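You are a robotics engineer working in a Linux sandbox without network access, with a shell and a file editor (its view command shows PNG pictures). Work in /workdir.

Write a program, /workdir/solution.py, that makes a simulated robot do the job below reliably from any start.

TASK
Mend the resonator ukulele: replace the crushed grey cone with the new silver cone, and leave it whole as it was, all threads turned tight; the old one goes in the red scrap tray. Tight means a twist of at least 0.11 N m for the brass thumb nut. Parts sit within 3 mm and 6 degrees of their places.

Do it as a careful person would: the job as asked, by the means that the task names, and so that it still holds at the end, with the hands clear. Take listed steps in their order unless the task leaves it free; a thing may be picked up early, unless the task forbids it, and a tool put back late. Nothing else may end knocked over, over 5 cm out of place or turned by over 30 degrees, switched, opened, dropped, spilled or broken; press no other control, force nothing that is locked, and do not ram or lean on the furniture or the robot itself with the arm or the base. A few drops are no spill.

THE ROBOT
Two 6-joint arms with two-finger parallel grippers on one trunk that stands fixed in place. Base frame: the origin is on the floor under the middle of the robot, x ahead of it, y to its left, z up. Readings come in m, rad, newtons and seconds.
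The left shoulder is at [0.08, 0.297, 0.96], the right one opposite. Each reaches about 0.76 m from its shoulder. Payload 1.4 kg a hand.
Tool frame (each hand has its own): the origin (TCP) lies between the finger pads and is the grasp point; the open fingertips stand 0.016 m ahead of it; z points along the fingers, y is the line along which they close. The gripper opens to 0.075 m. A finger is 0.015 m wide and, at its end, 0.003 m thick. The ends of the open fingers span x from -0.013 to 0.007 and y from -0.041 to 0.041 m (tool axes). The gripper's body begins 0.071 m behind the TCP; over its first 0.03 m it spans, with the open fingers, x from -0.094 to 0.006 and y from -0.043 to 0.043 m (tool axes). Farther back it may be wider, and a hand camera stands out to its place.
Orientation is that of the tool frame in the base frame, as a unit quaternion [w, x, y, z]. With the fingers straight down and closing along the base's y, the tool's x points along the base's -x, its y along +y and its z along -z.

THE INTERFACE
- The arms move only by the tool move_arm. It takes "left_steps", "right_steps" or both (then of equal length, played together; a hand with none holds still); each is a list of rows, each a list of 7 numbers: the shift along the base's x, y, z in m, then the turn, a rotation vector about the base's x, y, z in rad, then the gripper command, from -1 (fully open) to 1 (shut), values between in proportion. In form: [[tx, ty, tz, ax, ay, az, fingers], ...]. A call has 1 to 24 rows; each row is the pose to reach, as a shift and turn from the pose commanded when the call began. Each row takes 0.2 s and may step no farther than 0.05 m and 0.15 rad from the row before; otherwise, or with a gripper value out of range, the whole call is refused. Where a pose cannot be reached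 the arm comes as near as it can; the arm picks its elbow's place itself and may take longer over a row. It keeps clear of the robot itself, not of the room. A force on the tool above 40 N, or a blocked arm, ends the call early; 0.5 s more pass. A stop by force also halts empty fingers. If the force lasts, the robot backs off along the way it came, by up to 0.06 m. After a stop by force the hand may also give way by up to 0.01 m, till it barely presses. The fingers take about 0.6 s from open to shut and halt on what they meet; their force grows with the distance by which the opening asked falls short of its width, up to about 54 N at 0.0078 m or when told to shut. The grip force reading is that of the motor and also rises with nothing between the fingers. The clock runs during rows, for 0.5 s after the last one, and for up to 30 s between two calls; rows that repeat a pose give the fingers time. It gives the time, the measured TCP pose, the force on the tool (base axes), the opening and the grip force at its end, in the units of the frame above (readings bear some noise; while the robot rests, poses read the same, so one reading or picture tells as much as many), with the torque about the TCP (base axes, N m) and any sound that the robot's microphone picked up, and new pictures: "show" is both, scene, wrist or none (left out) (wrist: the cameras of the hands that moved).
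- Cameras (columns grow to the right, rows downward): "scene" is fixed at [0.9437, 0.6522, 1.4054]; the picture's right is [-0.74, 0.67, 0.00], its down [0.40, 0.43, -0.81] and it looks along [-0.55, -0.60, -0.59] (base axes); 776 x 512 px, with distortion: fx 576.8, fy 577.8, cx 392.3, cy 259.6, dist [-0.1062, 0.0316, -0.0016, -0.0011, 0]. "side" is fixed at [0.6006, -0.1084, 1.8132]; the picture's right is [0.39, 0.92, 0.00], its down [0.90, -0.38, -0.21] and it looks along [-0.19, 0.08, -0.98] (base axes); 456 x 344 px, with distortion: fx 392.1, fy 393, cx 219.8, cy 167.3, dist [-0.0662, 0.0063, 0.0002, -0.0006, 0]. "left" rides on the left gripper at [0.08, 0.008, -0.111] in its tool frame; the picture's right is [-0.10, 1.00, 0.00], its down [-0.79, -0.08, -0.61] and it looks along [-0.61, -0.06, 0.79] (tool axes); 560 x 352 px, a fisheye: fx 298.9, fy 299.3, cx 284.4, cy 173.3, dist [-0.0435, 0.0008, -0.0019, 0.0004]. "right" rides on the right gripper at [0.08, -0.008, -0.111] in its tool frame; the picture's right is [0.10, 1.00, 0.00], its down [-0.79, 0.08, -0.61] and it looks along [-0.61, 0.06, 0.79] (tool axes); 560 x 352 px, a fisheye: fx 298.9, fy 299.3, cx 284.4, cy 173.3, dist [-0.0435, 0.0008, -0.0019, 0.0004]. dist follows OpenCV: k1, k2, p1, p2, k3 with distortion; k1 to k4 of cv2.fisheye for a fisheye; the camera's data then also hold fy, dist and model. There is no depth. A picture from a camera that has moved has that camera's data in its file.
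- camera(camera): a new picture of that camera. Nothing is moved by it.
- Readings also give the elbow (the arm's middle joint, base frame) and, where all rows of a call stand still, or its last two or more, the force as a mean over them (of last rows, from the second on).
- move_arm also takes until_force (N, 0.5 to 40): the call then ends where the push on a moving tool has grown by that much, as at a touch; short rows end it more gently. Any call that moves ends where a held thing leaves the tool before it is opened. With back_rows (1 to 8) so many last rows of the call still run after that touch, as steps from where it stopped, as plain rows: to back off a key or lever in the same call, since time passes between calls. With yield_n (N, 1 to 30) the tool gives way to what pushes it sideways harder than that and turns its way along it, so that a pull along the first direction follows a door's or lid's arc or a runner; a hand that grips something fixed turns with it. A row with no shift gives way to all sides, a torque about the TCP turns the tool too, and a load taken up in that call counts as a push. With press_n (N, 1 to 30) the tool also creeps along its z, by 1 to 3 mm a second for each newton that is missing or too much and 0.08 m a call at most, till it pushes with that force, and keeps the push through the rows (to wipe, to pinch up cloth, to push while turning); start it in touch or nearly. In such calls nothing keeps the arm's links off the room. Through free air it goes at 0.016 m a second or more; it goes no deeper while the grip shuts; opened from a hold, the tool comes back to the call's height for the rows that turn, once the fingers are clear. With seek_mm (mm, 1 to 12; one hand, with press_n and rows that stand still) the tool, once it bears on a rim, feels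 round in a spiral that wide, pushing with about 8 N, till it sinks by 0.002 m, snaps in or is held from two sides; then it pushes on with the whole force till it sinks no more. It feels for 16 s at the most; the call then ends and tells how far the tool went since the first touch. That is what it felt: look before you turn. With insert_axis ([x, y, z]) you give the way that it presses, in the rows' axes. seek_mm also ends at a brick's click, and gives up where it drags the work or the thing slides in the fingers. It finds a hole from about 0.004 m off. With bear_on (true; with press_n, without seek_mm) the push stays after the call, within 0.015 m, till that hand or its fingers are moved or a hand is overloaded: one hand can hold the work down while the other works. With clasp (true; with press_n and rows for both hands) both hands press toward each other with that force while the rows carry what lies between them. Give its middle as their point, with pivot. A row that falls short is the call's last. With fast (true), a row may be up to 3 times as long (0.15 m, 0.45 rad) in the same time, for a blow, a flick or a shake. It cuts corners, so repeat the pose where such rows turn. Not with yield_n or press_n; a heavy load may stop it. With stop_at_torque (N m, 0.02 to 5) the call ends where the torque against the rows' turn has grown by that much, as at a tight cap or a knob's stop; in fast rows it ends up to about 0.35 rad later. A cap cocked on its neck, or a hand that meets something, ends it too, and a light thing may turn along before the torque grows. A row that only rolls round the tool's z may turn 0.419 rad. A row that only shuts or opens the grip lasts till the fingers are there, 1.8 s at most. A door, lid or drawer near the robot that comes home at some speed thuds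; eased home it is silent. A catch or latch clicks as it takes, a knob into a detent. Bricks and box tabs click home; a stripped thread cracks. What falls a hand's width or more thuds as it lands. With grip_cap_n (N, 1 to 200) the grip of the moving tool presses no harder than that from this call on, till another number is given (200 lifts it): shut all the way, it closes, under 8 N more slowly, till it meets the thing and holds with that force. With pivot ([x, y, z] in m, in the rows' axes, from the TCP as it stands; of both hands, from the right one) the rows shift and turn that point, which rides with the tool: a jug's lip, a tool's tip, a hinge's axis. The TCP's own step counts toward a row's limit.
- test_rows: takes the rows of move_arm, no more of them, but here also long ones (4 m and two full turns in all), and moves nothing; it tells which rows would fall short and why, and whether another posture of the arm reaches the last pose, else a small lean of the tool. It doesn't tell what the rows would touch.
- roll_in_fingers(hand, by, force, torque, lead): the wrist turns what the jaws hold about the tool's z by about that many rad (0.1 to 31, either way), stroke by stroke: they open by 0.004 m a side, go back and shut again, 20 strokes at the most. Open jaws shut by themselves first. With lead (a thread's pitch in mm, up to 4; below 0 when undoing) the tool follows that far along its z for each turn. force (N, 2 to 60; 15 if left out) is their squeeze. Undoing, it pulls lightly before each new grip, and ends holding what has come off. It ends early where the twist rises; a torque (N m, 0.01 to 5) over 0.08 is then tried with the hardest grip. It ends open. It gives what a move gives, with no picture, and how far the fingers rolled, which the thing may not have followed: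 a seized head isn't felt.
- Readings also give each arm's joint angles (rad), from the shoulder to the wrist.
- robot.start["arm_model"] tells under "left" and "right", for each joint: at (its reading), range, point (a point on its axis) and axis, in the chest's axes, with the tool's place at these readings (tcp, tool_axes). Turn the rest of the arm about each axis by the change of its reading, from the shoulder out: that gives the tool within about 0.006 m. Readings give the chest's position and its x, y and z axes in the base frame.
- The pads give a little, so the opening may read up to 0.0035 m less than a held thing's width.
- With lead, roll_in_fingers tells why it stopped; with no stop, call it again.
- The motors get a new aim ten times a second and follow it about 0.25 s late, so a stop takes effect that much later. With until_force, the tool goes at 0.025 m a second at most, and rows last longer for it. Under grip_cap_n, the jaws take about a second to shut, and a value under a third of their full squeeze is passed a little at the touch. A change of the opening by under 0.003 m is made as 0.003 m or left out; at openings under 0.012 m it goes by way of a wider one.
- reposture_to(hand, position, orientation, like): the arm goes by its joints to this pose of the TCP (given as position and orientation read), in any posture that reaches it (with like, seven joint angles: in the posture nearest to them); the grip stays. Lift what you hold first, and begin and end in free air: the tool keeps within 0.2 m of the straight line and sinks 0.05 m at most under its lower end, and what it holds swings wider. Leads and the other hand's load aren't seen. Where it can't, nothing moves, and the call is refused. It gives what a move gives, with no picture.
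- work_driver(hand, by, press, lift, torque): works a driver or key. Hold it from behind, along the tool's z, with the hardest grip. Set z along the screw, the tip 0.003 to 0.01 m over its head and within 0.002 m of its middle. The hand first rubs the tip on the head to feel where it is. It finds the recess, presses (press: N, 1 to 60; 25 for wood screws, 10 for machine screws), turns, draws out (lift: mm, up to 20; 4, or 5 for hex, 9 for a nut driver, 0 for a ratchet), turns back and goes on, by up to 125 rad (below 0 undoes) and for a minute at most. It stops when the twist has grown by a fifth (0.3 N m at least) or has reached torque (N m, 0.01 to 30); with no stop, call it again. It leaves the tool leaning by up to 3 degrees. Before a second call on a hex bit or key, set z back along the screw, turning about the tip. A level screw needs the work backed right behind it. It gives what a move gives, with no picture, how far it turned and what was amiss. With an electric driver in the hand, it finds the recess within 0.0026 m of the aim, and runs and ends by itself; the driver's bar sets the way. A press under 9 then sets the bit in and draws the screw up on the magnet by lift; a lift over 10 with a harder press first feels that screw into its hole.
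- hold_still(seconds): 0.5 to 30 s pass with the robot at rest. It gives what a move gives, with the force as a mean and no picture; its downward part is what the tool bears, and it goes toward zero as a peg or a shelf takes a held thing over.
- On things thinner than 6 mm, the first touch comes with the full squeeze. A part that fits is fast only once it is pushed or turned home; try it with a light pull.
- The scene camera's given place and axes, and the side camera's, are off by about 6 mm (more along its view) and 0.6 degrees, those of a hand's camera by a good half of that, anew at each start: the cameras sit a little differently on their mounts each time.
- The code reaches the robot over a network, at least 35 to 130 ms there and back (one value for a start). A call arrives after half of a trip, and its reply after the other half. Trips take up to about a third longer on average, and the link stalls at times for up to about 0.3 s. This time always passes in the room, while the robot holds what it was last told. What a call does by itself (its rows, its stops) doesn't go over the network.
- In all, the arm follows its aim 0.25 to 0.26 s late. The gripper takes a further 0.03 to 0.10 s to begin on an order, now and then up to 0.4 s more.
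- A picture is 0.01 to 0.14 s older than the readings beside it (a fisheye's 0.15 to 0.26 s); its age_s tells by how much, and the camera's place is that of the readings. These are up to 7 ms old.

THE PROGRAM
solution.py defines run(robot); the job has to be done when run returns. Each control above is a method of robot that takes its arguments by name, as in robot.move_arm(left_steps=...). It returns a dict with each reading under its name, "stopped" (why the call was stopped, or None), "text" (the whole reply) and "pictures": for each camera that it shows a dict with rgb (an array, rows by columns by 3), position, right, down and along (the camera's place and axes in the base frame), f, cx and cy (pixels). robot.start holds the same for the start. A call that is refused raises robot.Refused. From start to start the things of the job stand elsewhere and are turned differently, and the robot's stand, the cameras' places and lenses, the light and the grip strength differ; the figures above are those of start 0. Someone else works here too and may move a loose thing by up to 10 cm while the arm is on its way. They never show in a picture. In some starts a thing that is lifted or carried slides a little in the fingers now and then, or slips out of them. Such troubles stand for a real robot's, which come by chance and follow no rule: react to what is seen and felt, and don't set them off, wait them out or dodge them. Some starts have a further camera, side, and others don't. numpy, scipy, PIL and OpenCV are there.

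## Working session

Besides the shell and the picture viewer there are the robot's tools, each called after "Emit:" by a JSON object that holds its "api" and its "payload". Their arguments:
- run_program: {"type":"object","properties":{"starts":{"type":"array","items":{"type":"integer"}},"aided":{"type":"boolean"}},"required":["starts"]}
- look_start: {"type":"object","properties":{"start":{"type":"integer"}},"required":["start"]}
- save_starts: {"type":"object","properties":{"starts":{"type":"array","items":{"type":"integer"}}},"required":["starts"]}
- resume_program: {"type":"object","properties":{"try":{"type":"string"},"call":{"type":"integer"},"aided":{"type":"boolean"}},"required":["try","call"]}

Start 0 reads:
clock: 0.0
left_position: [0.2945, 0.2625, 1.0166]
left_orientation: [0.0, 0.001, 1.0, -0.003]
left_ft_force: [1.0, 0.6, 0.3]
left_moment: [-0.04, 0.0, 0.0]
left_finger_gap: 0.075
left_finger_force: 0.0
left_joint angles: [0.131, 0.042, 0.0, 1.637, 1.463, 1.566, 0.129]
left_elbow: [0.0911, 0.296, 1.2241]
right_position: [0.2736, -0.0243, 0.976]
right_orientation: [0.004, -0.002, 1.0, 0.001]
right_ft_force: [0.3, 0.2, 0.3]
right_moment: [0.0, 0.0, 0.0]
right_finger_gap: 0.075
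right_finger_force: 0.1
right_joint angles: [0.822, 0.405, 0.0, 1.349, 1.381, 1.574, 0.819]
right_elbow: [0.1449, -0.2088, 1.2029]
chest position: [-0.0, 0.0001, 0.96]
chest axes: [[1.0, 0.0004, 0.0], [-0.0004, 1.0, 0.0], [0.0, 0.0, 1.0]]
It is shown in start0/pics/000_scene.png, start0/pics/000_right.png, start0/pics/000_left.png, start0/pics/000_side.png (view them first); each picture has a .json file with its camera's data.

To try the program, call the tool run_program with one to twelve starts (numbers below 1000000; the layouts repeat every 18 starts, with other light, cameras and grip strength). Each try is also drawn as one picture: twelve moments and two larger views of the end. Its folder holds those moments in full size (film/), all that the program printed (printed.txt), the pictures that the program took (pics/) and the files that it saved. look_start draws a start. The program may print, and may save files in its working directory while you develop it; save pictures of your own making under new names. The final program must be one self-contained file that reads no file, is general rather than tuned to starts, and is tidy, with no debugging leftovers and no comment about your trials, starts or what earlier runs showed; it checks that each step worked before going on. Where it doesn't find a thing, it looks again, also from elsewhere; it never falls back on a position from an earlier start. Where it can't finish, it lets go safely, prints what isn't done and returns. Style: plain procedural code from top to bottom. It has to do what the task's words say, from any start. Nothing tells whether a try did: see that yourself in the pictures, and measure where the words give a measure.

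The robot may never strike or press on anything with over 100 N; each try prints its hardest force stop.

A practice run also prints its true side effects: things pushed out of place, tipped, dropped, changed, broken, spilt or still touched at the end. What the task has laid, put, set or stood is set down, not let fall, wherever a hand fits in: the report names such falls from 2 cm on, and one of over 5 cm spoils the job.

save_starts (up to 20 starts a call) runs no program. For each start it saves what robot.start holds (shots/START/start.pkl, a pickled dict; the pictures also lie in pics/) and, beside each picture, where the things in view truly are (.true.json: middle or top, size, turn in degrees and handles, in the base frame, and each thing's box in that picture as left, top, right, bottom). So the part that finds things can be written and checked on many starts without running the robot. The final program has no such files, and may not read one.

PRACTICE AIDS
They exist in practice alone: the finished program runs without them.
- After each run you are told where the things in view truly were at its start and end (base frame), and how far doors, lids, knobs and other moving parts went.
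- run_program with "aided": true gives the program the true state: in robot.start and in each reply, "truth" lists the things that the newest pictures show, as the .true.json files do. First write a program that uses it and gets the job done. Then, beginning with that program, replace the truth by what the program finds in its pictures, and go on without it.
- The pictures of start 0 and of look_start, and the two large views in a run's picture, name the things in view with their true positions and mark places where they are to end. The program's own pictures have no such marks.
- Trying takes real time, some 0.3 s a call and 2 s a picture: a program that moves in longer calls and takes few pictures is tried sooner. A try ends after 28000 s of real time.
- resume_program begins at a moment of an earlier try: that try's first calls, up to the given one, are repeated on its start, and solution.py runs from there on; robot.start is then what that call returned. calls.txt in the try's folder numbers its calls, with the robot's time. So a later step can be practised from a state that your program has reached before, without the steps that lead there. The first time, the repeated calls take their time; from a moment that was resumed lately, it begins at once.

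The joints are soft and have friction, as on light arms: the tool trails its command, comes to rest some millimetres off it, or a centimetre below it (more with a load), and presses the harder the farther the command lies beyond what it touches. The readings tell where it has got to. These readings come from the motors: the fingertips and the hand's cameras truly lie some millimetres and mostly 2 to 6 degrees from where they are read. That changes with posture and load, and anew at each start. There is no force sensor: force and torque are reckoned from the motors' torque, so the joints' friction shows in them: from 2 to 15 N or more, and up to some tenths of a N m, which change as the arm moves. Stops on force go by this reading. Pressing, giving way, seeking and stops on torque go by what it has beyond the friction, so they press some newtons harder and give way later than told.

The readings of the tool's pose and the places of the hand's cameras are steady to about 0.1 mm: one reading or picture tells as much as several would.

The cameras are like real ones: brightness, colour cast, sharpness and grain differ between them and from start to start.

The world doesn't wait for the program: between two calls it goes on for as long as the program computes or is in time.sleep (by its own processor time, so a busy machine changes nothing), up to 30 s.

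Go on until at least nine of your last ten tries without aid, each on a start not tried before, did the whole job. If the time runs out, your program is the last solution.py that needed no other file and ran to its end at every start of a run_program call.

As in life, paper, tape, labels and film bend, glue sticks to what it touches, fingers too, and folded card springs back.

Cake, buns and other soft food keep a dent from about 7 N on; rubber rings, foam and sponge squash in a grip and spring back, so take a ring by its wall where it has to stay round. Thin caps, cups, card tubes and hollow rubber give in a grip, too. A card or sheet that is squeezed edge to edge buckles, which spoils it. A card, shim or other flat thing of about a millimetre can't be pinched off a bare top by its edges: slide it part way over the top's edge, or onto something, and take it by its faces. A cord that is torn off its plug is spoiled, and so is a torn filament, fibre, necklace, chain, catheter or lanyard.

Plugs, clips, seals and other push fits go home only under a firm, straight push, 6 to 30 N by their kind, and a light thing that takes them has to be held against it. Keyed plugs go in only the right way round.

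```bash
cd /workdir; ls -laR . | head -60; for f in start0/pics/*.json; do echo $f; cat $f; echo; done; nproc; free -g; python3 -V; pip list 2>/dev/null
```

```text
.:
total 16
drwxr-xr-x  4 agent agent 4096 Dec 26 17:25 .
drwxr-xr-x 22 root  root  4096 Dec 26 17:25 ..
drwxr-xr-x  2 agent agent 4096 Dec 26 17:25 pics
drwxr-xr-x  3 agent agent 4096 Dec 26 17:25 start0

./pics:
total 8
drwxr-xr-x 2 agent agent 4096 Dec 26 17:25 .
drwxr-xr-x 4 agent agent 4096 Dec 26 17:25 ..

./start0:
total 12
drwxr-xr-x 3 agent agent 4096 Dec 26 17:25 .
drwxr-xr-x 4 agent agent 4096 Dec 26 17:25 ..
drwxr-xr-x 2 agent agent 4096 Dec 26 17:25 pics

./start0/pics:
total 1336
drwxr-xr-x 2 agent agent   4096 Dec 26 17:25 .
drwxr-xr-x 3 agent agent   4096 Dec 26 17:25 ..
-rw-r--r-- 1 agent agent    276 Jan  1  1970 000_left.json
-rw-r--r-- 1 agent agent 262997 Jan  1  1970 000_left.png
-rw-r--r-- 1 agent agent    276 Jan  1  1970 000_right.json
-rw-r--r-- 1 agent agent 262978 Jan  1  1970 000_right.png
-rw-r--r-- 1 agent agent    276 Jan  1  1970 000_scene.json
-rw-r--r-- 1 agent agent 554237 Jan  1  1970 000_scene.png
-rw-r--r-- 1 agent agent    277 Jan  1  1970 000_side.json
-rw-r--r-- 1 agent agent 253427 Jan  1  1970 000_side.png
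start0/pics/000_left.json
{"position": [0.2137, 0.2713, 1.1274], "right": [0.0998, 0.995, -0.0047], "down": [0.7854, -0.0759, 0.6143], "along": [0.6109, -0.0649, -0.7891], "f": 298.9, "cx": 284.4, "cy": 173.3, "fy": 299.3, "dist": [-0.0435, 0.0008, -0.0019, 0.0004], "model": "fisheye", "age_s": 0.205}
start0/pics/000_right.json
{"position": [0.1925, -0.0326, 1.0868], "right": [-0.1007, 0.9949, 0.0023], "down": [0.7814, 0.0776, 0.6192], "along": [0.6158, 0.0641, -0.7853], "f": 298.9, "cx": 284.4, "cy": 173.3, "fy": 299.3, "dist": [-0.0435, 0.0008, -0.0019, 0.0004], "model": "fisheye", "age_s": 0.158}
start0/pics/000_scene.json
{"position": [0.9437, 0.6522, 1.4054], "right": [-0.7387, 0.674, 0.0], "down": [0.3963, 0.4343, -0.8089], "along": [-0.5452, -0.5976, -0.5879], "f": 576.8, "cx": 392.3, "cy": 259.6, "fy": 577.8, "dist": [-0.1062, 0.0316, -0.0016, -0.0011, 0], "model": "radial", "age_s": 0.05}
start0/pics/000_side.json
{"position": [0.6006, -0.1084, 1.8132], "right": [0.3937, 0.9192, 0.0], "down": [0.8984, -0.3848, -0.2115], "along": [-0.1944, 0.0833, -0.9774], "f": 392.1, "cx": 219.8, "cy": 167.3, "fy": 393.0, "dist": [-0.0662, 0.0063, 0.0002, -0.0006, 0], "model": "radial", "age_s": 0.023}
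2
               total        used        free      shared  buff/cache   available
Mem:               3           0           3           0           0           3
Swap:              0           0           0
Python 3.13.15
```

View /workdir/start0/pics/000_scene.png

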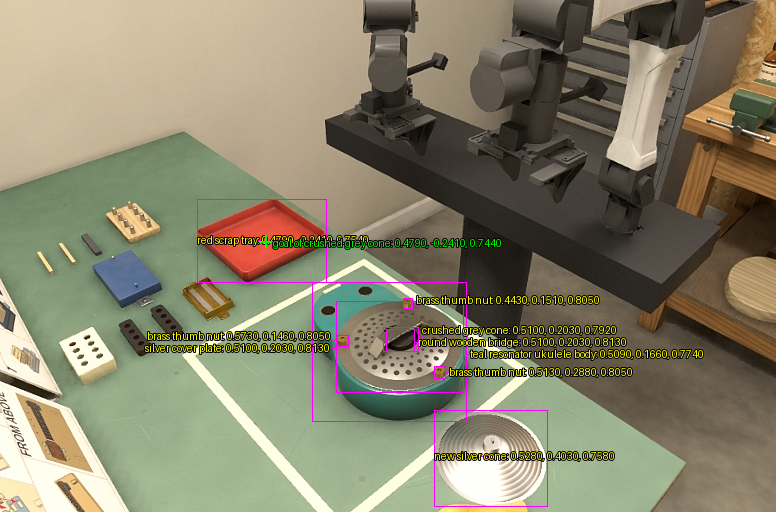

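View /workdir/start0/pics/000_right.png

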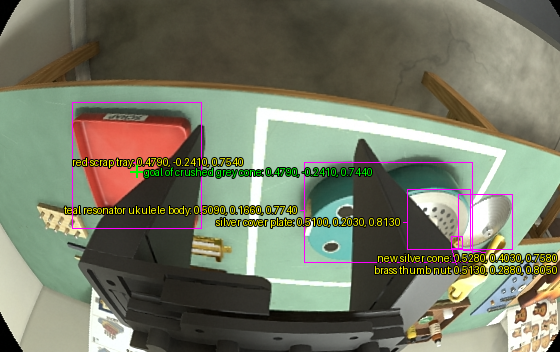

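View /workdir/start0/pics/000_left.png

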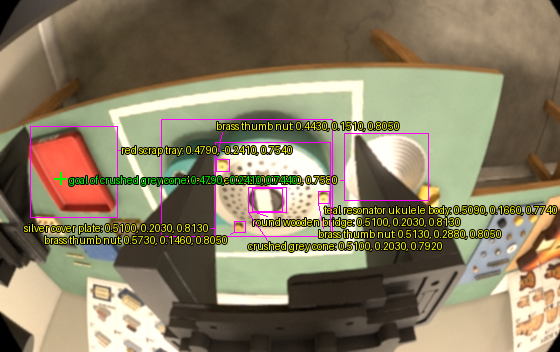

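View /workdir/start0/pics/000_side.png

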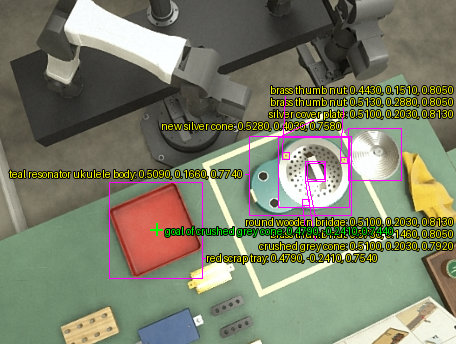

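Emit:
{"api": "save_starts", "payload": {"starts": [0,1,2,3,4,5,6,7,8,9,10,11,12,13,14,15,16,17]}}

```text
shots/0: start.pkl, pics/000_scene.true.json, pics/000_right.true.json, pics/000_left.true.json, pics/000_side.true.json
shots/1: start.pkl, pics/000_scene.true.json, pics/000_right.true.json, pics/000_left.true.json, pics/000_side.true.json
shots/2: start.pkl, pics/000_scene.true.json, pics/000_right.true.json, pics/000_left.true.json, pics/000_side.true.json
shots/3: start.pkl, pics/000_scene.true.json, pics/000_right.true.json, pics/000_left.true.json, pics/000_side.true.json
shots/4: start.pkl, pics/000_scene.true.json, pics/000_right.true.json, pics/000_left.true.json, pics/000_side.true.json
shots/5: start.pkl, pics/000_scene.true.json, pics/000_right.true.json, pics/000_left.true.json, pics/000_side.true.json
shots/6: start.pkl, pics/000_scene.true.json, pics/000_right.true.json, pics/000_left.true.json, pics/000_side.true.json
shots/7: start.pkl, pics/000_scene.true.json, pics/000_right.true.json, pics/000_left.true.json, pics/000_side.true.json
shots/8: start.pkl, pics/000_scene.true.json, pics/000_right.true.json, pics/000_left.true.json, pics/000_side.true.json
shots/9: start.pkl, pics/000_scene.true.json, pics/000_right.true.json, pics/000_left.true.json, pics/000_side.true.json
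shots/10: start.pkl, pics/000_scene.true.json, pics/000_right.true.json, pics/000_left.true.json, pics/000_side.true.json
shots/11: start.pkl, pics/000_scene.true.json, pics/000_right.true.json, pics/000_left.true.json, pics/000_side.true.json
shots/12: start.pkl, pics/000_scene.true.json, pics/000_right.true.json, pics/000_left.true.json, pics/000_side.true.json
shots/13: start.pkl, pics/000_scene.true.json, pics/000_right.true.json, pics/000_left.true.json, pics/000_side.true.json
shots/14: start.pkl, pics/000_scene.true.json, pics/000_right.true.json, pics/000_left.true.json, pics/000_side.true.json
shots/15: start.pkl, pics/000_scene.true.json, pics/000_right.true.json, pics/000_left.true.json, pics/000_side.true.json
shots/16: start.pkl, pics/000_scene.true.json, pics/000_right.true.json, pics/000_left.true.json, pics/000_side.true.json
shots/17: start.pkl, pics/000_scene.true.json, pics/000_right.true.json, pics/000_left.true.json, pics/000_side.true.json
```

```bash
cd /workdir; ls -R shots | head -40; for f in shots/0/pics/*.true.json; do echo $f; cat $f; echo; done; python3 -c "
import numpy, scipy, cv2, PIL; print(numpy.__version__, scipy.__version__, cv2.__version__, PIL.__version__)"; python3 -c "import matplotlib"
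```

```text
shots:
0
1
10
11
12
13
14
15
16
17
2
3
4
5
6
7
8
9

shots/0:
pics
start.pkl

shots/0/pics:
000_left.json
000_left.png
000_left.true.json
000_right.json
000_right.png
000_right.true.json
000_scene.json
000_scene.png
000_scene.true.json
000_side.json
000_side.png
000_side.true.json

shots/1:
pics
shots/0/pics/000_left.true.json
{"time_s": 0.0, "things": [{"name": "teal resonator ukulele body", "centre": [0.509, 0.166, 0.774], "size": [0.274, 0.2, 0.068], "yaw": -92.0, "tilt": 0, "foot_top_z": [0.74, 0.808], "box": [161, 119, 332, 236]}, {"name": "new silver cone", "centre": [0.528, 0.403, 0.758], "size": [0.151, 0.151, 0.037], "yaw": -91.0, "tilt": 0, "foot_top_z": [0.74, 0.777], "handles": [[0.528, 0.403, 0.766]], "box": [344, 133, 428, 200]}, {"name": "round wooden bridge", "centre": [0.51, 0.203, 0.813], "size": [0.044, 0.044, 0.016], "yaw": -92.0, "tilt": 0, "foot_top_z": [0.805, 0.821], "box": [252, 188, 282, 211]}, {"name": "silver cover plate", "centre": [0.51, 0.203, 0.813], "size": [0.189, 0.189, 0.03], "yaw": -92.0, "tilt": 0, "foot_top_z": [0.798, 0.827], "handles": [[0.51, 0.203, 0.826]], "box": [215, 142, 330, 236]}, {"name": "brass thumb nut", "centre": [0.513, 0.288, 0.805], "size": [0.016, 0.016, 0.009], "yaw": -92.0, "tilt": 0, "foot_top_z": [0.8, 0.809], "box": [318, 191, 329, 203]}, {"name": "brass thumb nut", "centre": [0.573, 0.146, 0.805], "size": [0.016, 0.016, 0.009], "yaw": -92.0, "tilt": 0, "foot_top_z": [0.8, 0.809], "box": [234, 221, 245, 232]}, {"name": "brass thumb nut", "centre": [0.443, 0.151, 0.805], "size": [0.016, 0.016, 0.009], "yaw": -92.0, "tilt": 0, "foot_top_z": [0.8, 0.809], "box": [216, 159, 229, 171]}, {"name": "crushed grey cone", "centre": [0.51, 0.203, 0.792], "size": [0.151, 0.151, 0.037], "yaw": -92.0, "tilt": 0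, "foot_top_z": [0.774, 0.811], "handles": [[0.51, 0.203, 0.8]], "box": [248, 187, 286, 212]}, {"name": "scrap", "top": [0.479, -0.241, 0.744], "size": [0.189, 0.189], "yaw": -90.0}, {"name": "red scrap tray", "centre": [0.479, -0.241, 0.754], "size": [0.195, 0.195, 0.028], "yaw": -90.0, "tilt": 0, "foot_top_z": [0.74, 0.768], "box": [30, 126, 117, 217]}]}
shots/0/pics/000_right.true.json
{"time_s": 0.0, "things": [{"name": "teal resonator ukulele body", "centre": [0.509, 0.166, 0.774], "size": [0.274, 0.2, 0.068], "yaw": -92.0, "tilt": 0, "foot_top_z": [0.74, 0.808], "box": [304, 162, 472, 262]}, {"name": "new silver cone", "centre": [0.528, 0.403, 0.758], "size": [0.151, 0.151, 0.037], "yaw": -91.0, "tilt": 0, "foot_top_z": [0.74, 0.777], "handles": [[0.528, 0.403, 0.766]], "box": [458, 194, 512, 249]}, {"name": "round wooden bridge", "centre": [0.51, 0.203, 0.813], "size": [0.044, 0.044, 0.016], "yaw": -92.0, "tilt": 0, "foot_top_z": [0.805, 0.821]}, {"name": "silver cover plate", "centre": [0.51, 0.203, 0.813], "size": [0.189, 0.189, 0.03], "yaw": -92.0, "tilt": 0, "foot_top_z": [0.798, 0.827], "handles": [[0.51, 0.203, 0.826]], "box": [407, 189, 470, 249]}, {"name": "brass thumb nut", "centre": [0.513, 0.288, 0.805], "size": [0.016, 0.016, 0.009], "yaw": -92.0, "tilt": 0, "foot_top_z": [0.8, 0.809], "box": [451, 236, 462, 248]}, {"name": "brass thumb nut", "centre": [0.573, 0.146, 0.805], "size": [0.016, 0.016, 0.009], "yaw": -92.0, "tilt": 0, "foot_top_z": [0.8, 0.809]}, {"name": "brass thumb nut", "centre": [0.443, 0.151, 0.805], "size": [0.016, 0.016, 0.009], "yaw": -92.0, "tilt": 0, "foot_top_z": [0.8, 0.809]}, {"name": "crushed grey cone", "centre": [0.51, 0.203, 0.792], "size": [0.151, 0.151, 0.037], "yaw": -92.0, "tilt": 0, "foot_top_z": [0.774, 0.811], "handles":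 [[0.51, 0.203, 0.8]]}, {"name": "scrap", "top": [0.479, -0.241, 0.744], "size": [0.189, 0.189], "yaw": -90.0}, {"name": "red scrap tray", "centre": [0.479, -0.241, 0.754], "size": [0.195, 0.195, 0.028], "yaw": -90.0, "tilt": 0, "foot_top_z": [0.74, 0.768], "box": [72, 102, 201, 228]}]}
shots/0/pics/000_scene.true.json
{"time_s": 0.0, "things": [{"name": "teal resonator ukulele body", "centre": [0.509, 0.166, 0.774], "size": [0.274, 0.2, 0.068], "yaw": -92.0, "tilt": 0, "foot_top_z": [0.74, 0.808], "box": [312, 282, 466, 421]}, {"name": "new silver cone", "centre": [0.528, 0.403, 0.758], "size": [0.151, 0.151, 0.037], "yaw": -91.0, "tilt": 0, "foot_top_z": [0.74, 0.777], "handles": [[0.528, 0.403, 0.766]], "box": [434, 410, 547, 506]}, {"name": "round wooden bridge", "centre": [0.51, 0.203, 0.813], "size": [0.044, 0.044, 0.016], "yaw": -92.0, "tilt": 0, "foot_top_z": [0.805, 0.821], "box": [386, 329, 414, 351]}, {"name": "silver cover plate", "centre": [0.51, 0.203, 0.813], "size": [0.189, 0.189, 0.03], "yaw": -92.0, "tilt": 0, "foot_top_z": [0.798, 0.827], "handles": [[0.51, 0.203, 0.826]], "box": [336, 301, 463, 392]}, {"name": "brass thumb nut", "centre": [0.513, 0.288, 0.805], "size": [0.016, 0.016, 0.009], "yaw": -92.0, "tilt": 0, "foot_top_z": [0.8, 0.809], "box": [434, 366, 445, 378]}, {"name": "brass thumb nut", "centre": [0.573, 0.146, 0.805], "size": [0.016, 0.016, 0.009], "yaw": -92.0, "tilt": 0, "foot_top_z": [0.8, 0.809], "box": [337, 335, 348, 346]}, {"name": "brass thumb nut", "centre": [0.443, 0.151, 0.805], "size": [0.016, 0.016, 0.009], "yaw": -92.0, "tilt": 0, "foot_top_z": [0.8, 0.809], "box": [403, 298, 412, 308]}, {"name": "crushed grey cone", "centre": [0.51, 0.203, 0.792], "size": [0.151, 0.151, 0.037], "yaw": -92.0, "tilt": 0, "foot_top_z": [0.774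, 0.811], "handles": [[0.51, 0.203, 0.8]], "box": [383, 327, 418, 351]}, {"name": "scrap", "top": [0.479, -0.241, 0.744], "size": [0.189, 0.189], "yaw": -90.0}, {"name": "red scrap tray", "centre": [0.479, -0.241, 0.754], "size": [0.195, 0.195, 0.028], "yaw": -90.0, "tilt": 0, "foot_top_z": [0.74, 0.768], "box": [197, 199, 326, 282]}]}
shots/0/pics/000_side.true.json
{"time_s": 0.0, "things": [{"name": "teal resonator ukulele body", "centre": [0.509, 0.166, 0.774], "size": [0.274, 0.2, 0.068], "yaw": -92.0, "tilt": 0, "foot_top_z": [0.74, 0.808], "box": [249, 136, 351, 215]}, {"name": "new silver cone", "centre": [0.528, 0.403, 0.758], "size": [0.151, 0.151, 0.037], "yaw": -91.0, "tilt": 0, "foot_top_z": [0.74, 0.777], "handles": [[0.528, 0.403, 0.766]], "box": [348, 128, 401, 180]}, {"name": "round wooden bridge", "centre": [0.51, 0.203, 0.813], "size": [0.044, 0.044, 0.016], "yaw": -92.0, "tilt": 0, "foot_top_z": [0.805, 0.821], "box": [307, 163, 324, 179]}, {"name": "silver cover plate", "centre": [0.51, 0.203, 0.813], "size": [0.189, 0.189, 0.03], "yaw": -92.0, "tilt": 0, "foot_top_z": [0.798, 0.827], "handles": [[0.51, 0.203, 0.826]], "box": [278, 137, 349, 207]}, {"name": "brass thumb nut", "centre": [0.513, 0.288, 0.805], "size": [0.016, 0.016, 0.009], "yaw": -92.0, "tilt": 0, "foot_top_z": [0.8, 0.809], "box": [340, 157, 347, 163]}, {"name": "brass thumb nut", "centre": [0.573, 0.146, 0.805], "size": [0.016, 0.016, 0.009], "yaw": -92.0, "tilt": 0, "foot_top_z": [0.8, 0.809], "box": [302, 199, 309, 205]}, {"name": "brass thumb nut", "centre": [0.443, 0.151, 0.805], "size": [0.016, 0.016, 0.009], "yaw": -92.0, "tilt": 0, "foot_top_z": [0.8, 0.809], "box": [282, 152, 289, 159]}, {"name": "crushed grey cone", "centre": [0.51, 0.203, 0.792], "size": [0.151, 0.151, 0.037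], "yaw": -92.0, "tilt": 0, "foot_top_z": [0.774, 0.811], "handles": [[0.51, 0.203, 0.8]], "box": [305, 161, 325, 181]}, {"name": "scrap", "top": [0.479, -0.241, 0.744], "size": [0.189, 0.189], "yaw": -90.0}, {"name": "red scrap tray", "centre": [0.479, -0.241, 0.754], "size": [0.195, 0.195, 0.028], "yaw": -90.0, "tilt": 0, "foot_top_z": [0.74, 0.768], "box": [109, 182, 202, 278]}]}
2.3.5 1.16.1 4.12.0 12.3.0Traceback (most recent call last):
  File "<string>", line 1, in <module>
    import matplotlib
ModuleNotFoundError: No module named 'matplotlib'
```

```bash
cd /workdir; mkdir -p v; cat > summ.py <<'E'
import pickle, json, numpy as np, cv2, glob
s=pickle.load(open('shots/0/start.pkl','rb'))
for k,v in s.items():
    if k!='pictures': print(k, v)
print({k:{a:(b if a!='rgb' else b.shape) for a,b in v.items()} for k,v in s['pictures'].items()})
for i in range(18):
    s=pickle.load(open(f'shots/{i}/start.pkl','rb'))
    t=json.load(open(f'shots/{i}/pics/000_scene.true.json'))
    print(i, list(s['pictures']), s['pictures']['scene']['position'], s['left_position'], s['right_position'], s['chest position'])
    for th in t['things']:
        print('    ', th['name'], th.get('centre',th.get('top')), th['size'], th['yaw'], th.get('foot_top_z'))
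E
python3 summ.py
```

```text
stopped None
text clock: 0.0
left_position: [0.2945, 0.2625, 1.0166]
left_orientation: [0.0, 0.001, 1.0, -0.003]
left_ft_force: [1.0, 0.6, 0.3]
left_moment: [-0.04, 0.0, 0.0]
left_finger_gap: 0.075
left_finger_force: 0.0
left_joint angles: [0.131, 0.042, 0.0, 1.637, 1.463, 1.566, 0.129]
left_elbow: [0.0911, 0.296, 1.2241]
right_position: [0.2736, -0.0243, 0.976]
right_orientation: [0.004, -0.002, 1.0, 0.001]
right_ft_force: [0.3, 0.2, 0.3]
right_moment: [0.0, 0.0, 0.0]
right_finger_gap: 0.075
right_finger_force: 0.1
right_joint angles: [0.822, 0.405, 0.0, 1.349, 1.381, 1.574, 0.819]
right_elbow: [0.1449, -0.2088, 1.2029]
chest position: [-0.0, 0.0001, 0.96]
chest axes: [[1.0, 0.0004, 0.0], [-0.0004, 1.0, 0.0], [0.0, 0.0, 1.0]]
clock 0.0
left_position [0.2945, 0.2625, 1.0166]
left_orientation [0.0, 0.001, 1.0, -0.003]
left_ft_force [1.0, 0.6, 0.3]
left_moment [-0.04, 0.0, 0.0]
left_finger_gap 0.075
left_finger_force 0.0
left_joint angles [0.131, 0.042, 0.0, 1.637, 1.463, 1.566, 0.129]
left_elbow [0.0911, 0.296, 1.2241]
right_position [0.2736, -0.0243, 0.976]
right_orientation [0.004, -0.002, 1.0, 0.001]
right_ft_force [0.3, 0.2, 0.3]
right_moment [0.0, 0.0, 0.0]
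right_finger_gap 0.075
right_finger_force 0.1
right_joint angles [0.822, 0.405, 0.0, 1.349, 1.381, 1.574, 0.819]
right_elbow [0.1449, -0.2088, 1.2029]
chest position [-0.0, 0.0001, 0.96]
chest axes [[1.0, 0.0004, 0.0], [-0.0004, 1.0, 0.0], [0.0, 0.0, 1.0]]
arm_model {'left': {'at': [0.13142, 0.04136, 0.0, 1.63764, 1.46171, 1.56521, 0.12898], 'range': [[-2.58309, 3.01942], [-1.53589, 2.05949], [0.0, 0.0], [0.03491, 3.05433], [-1.53589, 1.53589], [0.03491, 3.10669], [-2.05949, 2.05949]], 'point': [[0.06, 0.3, -0.0409], [0.0798, 0.2974, 0.0], [0.0798, 0.2974, 0.0], [0.0907, 0.2959, 0.2638], [0.3386, 0.2632, 0.297], [0.3778, 0.258, 0.223], [0.3386, 0.263, 0.1877]], 'axis': [[0.0, 0.0, -1.0], [0.131, 0.9914, 0.0], [0.0, 0.0, 0.0], [0.131, 0.9914, 0.0], [0.131, 0.9914, 0.0], [0.9914, -0.131, 0.0008], [-0.0001, 0.0056, 1.0]], 'slides': [False, False, False, False, False, False, False], 'tcp': [0.2946, 0.2624, 0.0567], 'tool_axes': [[-1.0, 0.0024, -0.0001], [0.0024, 1.0, -0.0056], [0.0001, -0.0056, -1.0]]}, 'right': {'at': [0.82153, 0.40509, 0.0, 1.34966, 1.38056, 1.57411, 0.81821], 'range': [[-2.58309, 3.01942], [-1.53589, 2.05949], [0.0, 0.0], [0.03491, 3.05433], [-1.53589, 1.53589], [0.03491, 3.10669], [-2.05949, 2.05949]], 'point': [[0.06, -0.3, -0.0409], [0.0736, -0.2853, 0.0], [0.0736, -0.2853, 0.0], [0.1445, -0.2092, 0.2426], [0.316, -0.0248, 0.2568], [0.3432, 0.0045, 0.1831], [0.3166, -0.0244, 0.1475]], 'axis': [[0.0, 0.0, 1.0], [-0.7322, 0.6811, 0.0], [0.0, 0.0, 0.0], [-0.7322, 0.6811, 0.0], [-0.7322, 0.6811, 0.0], [-0.6811, -0.7322, -0.0063], [0.0067, 0.0024, -1.0]], 'slides': [False, False, False, False, False, False, False], 'tcp': [0.2734, -0.0242, 0.0162], 'tool_axes': [[-1.0, -0.0033, -0.0067], [-0.0033, 1.0, 0.0024], [0.0067, 0.0024, -1.0]]}}
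{'scene': {'position': array([0.9437, 0.6522, 1.4054]), 'right': array([-0.7387,  0.674 ,  0.    ]), 'down': array([ 0.3963,  0.4343, -0.8089]), 'along': array([-0.5452, -0.5976, -0.5879]), 'f': 576.8, 'cx': 392.3, 'cy': 259.6, 'fy': 577.8, 'dist': array([-0.1062,  0.0316, -0.0016, -0.0011,  0.    ]), 'model': 'radial', 'age_s': 0.05, 'rgb': (512, 776, 3)}, 'right': {'position': array([ 0.1925, -0.0326,  1.0868]), 'right': array([-0.1007,  0.9949,  0.0023]), 'down': array([0.7814, 0.0776, 0.6192]), 'along': array([ 0.6158,  0.0641, -0.7853]), 'f': 298.9, 'cx': 284.4, 'cy': 173.3, 'fy': 299.3, 'dist': array([-0.0435,  0.0008, -0.0019,  0.0004]), 'model': 'fisheye', 'age_s': 0.158, 'rgb': (352, 560, 3)}, 'left': {'position': array([0.2137, 0.2713, 1.1274]), 'right': array([ 0.0998,  0.995 , -0.0047]), 'down': array([ 0.7854, -0.0759,  0.6143]), 'along': array([ 0.6109, -0.0649, -0.7891]), 'f': 298.9, 'cx': 284.4, 'cy': 173.3, 'fy': 299.3, 'dist': array([-0.0435,  0.0008, -0.0019,  0.0004]), 'model': 'fisheye', 'age_s': 0.205, 'rgb': (352, 560, 3)}, 'side': {'position': array([ 0.6006, -0.1084,  1.8132]), 'right': array([0.3937, 0.9192, 0.    ]), 'down': array([ 0.8984, -0.3848, -0.2115]), 'along': array([-0.1944,  0.0833, -0.9774]), 'f': 392.1, 'cx': 219.8, 'cy': 167.3, 'fy': 393.0, 'dist': array([-0.0662,  0.0063,  0.0002, -0.0006,  0.    ]), 'model': 'radial', 'age_s': 0.023, 'rgb': (344, 456, 3)}}
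0 ['scene', 'right', 'left', 'side'] [0.9437 0.6522 1.4054] [0.2945, 0.2625, 1.0166] [0.2736, -0.0243, 0.976] [-0.0, 0.0001, 0.96]
     teal resonator ukulele body [0.509, 0.166, 0.774] [0.274, 0.2, 0.068] -92.0 [0.74, 0.808]
     new silver cone [0.528, 0.403, 0.758] [0.151, 0.151, 0.037] -91.0 [0.74, 0.777]
     round wooden bridge [0.51, 0.203, 0.813] [0.044, 0.044, 0.016] -92.0 [0.805, 0.821]
     silver cover plate [0.51, 0.203, 0.813] [0.189, 0.189, 0.03] -92.0 [0.798, 0.827]
     brass thumb nut [0.513, 0.288, 0.805] [0.016, 0.016, 0.009] -92.0 [0.8, 0.809]
     brass thumb nut [0.573, 0.146, 0.805] [0.016, 0.016, 0.009] -92.0 [0.8, 0.809]
     brass thumb nut [0.443, 0.151, 0.805] [0.016, 0.016, 0.009] -92.0 [0.8, 0.809]
     crushed grey cone [0.51, 0.203, 0.792] [0.151, 0.151, 0.037] -92.0 [0.774, 0.811]
     scrap [0.479, -0.241, 0.744] [0.189, 0.189] -90.0 None
     red scrap tray [0.479, -0.241, 0.754] [0.195, 0.195, 0.028] -90.0 [0.74, 0.768]
1 ['scene', 'right', 'left', 'side'] [ 1.0986 -0.1253  1.437 ] [0.3152, 0.3281, 0.9759] [0.2748, 0.0038, 0.9765] [-0.0001, -0.0001, 0.9599]
     teal resonator ukulele body [0.485, 0.203, 0.774] [0.274, 0.2, 0.068] -64.0 [0.74, 0.808]
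     new silver cone [0.229, 0.313, 0.759] [0.151, 0.151, 0.037] -42.0 [0.74, 0.779]
     round wooden bridge [0.468, 0.237, 0.813] [0.044, 0.044, 0.016] -64.0 [0.805, 0.821]
     silver cover plate [0.468, 0.236, 0.813] [0.189, 0.189, 0.03] -64.0 [0.798, 0.827]
     brass thumb nut [0.431, 0.313, 0.805] [0.016, 0.016, 0.009] -64.0 [0.8, 0.809]
     brass thumb nut [0.55, 0.216, 0.805] [0.016, 0.016, 0.009] -64.0 [0.8, 0.809]
     brass thumb nut [0.433, 0.159, 0.805] [0.016, 0.016, 0.009] -64.0 [0.8, 0.809]
     crushed grey cone [0.468, 0.236, 0.792] [0.151, 0.151, 0.037] -64.0 [0.774, 0.811]
     scrap [0.603, -0.118, 0.744] [0.189, 0.189] -41.0 NoneTraceback (most recent call last):
  File "/workdir/summ.py", line 11, in <module>
    print('    ', th['name'], th.get('centre',th.get('top')), th['size'], th['yaw'], th.get('foot_top_z'))
                                                              ~~^^^^^^^^
KeyError: 'size'
```

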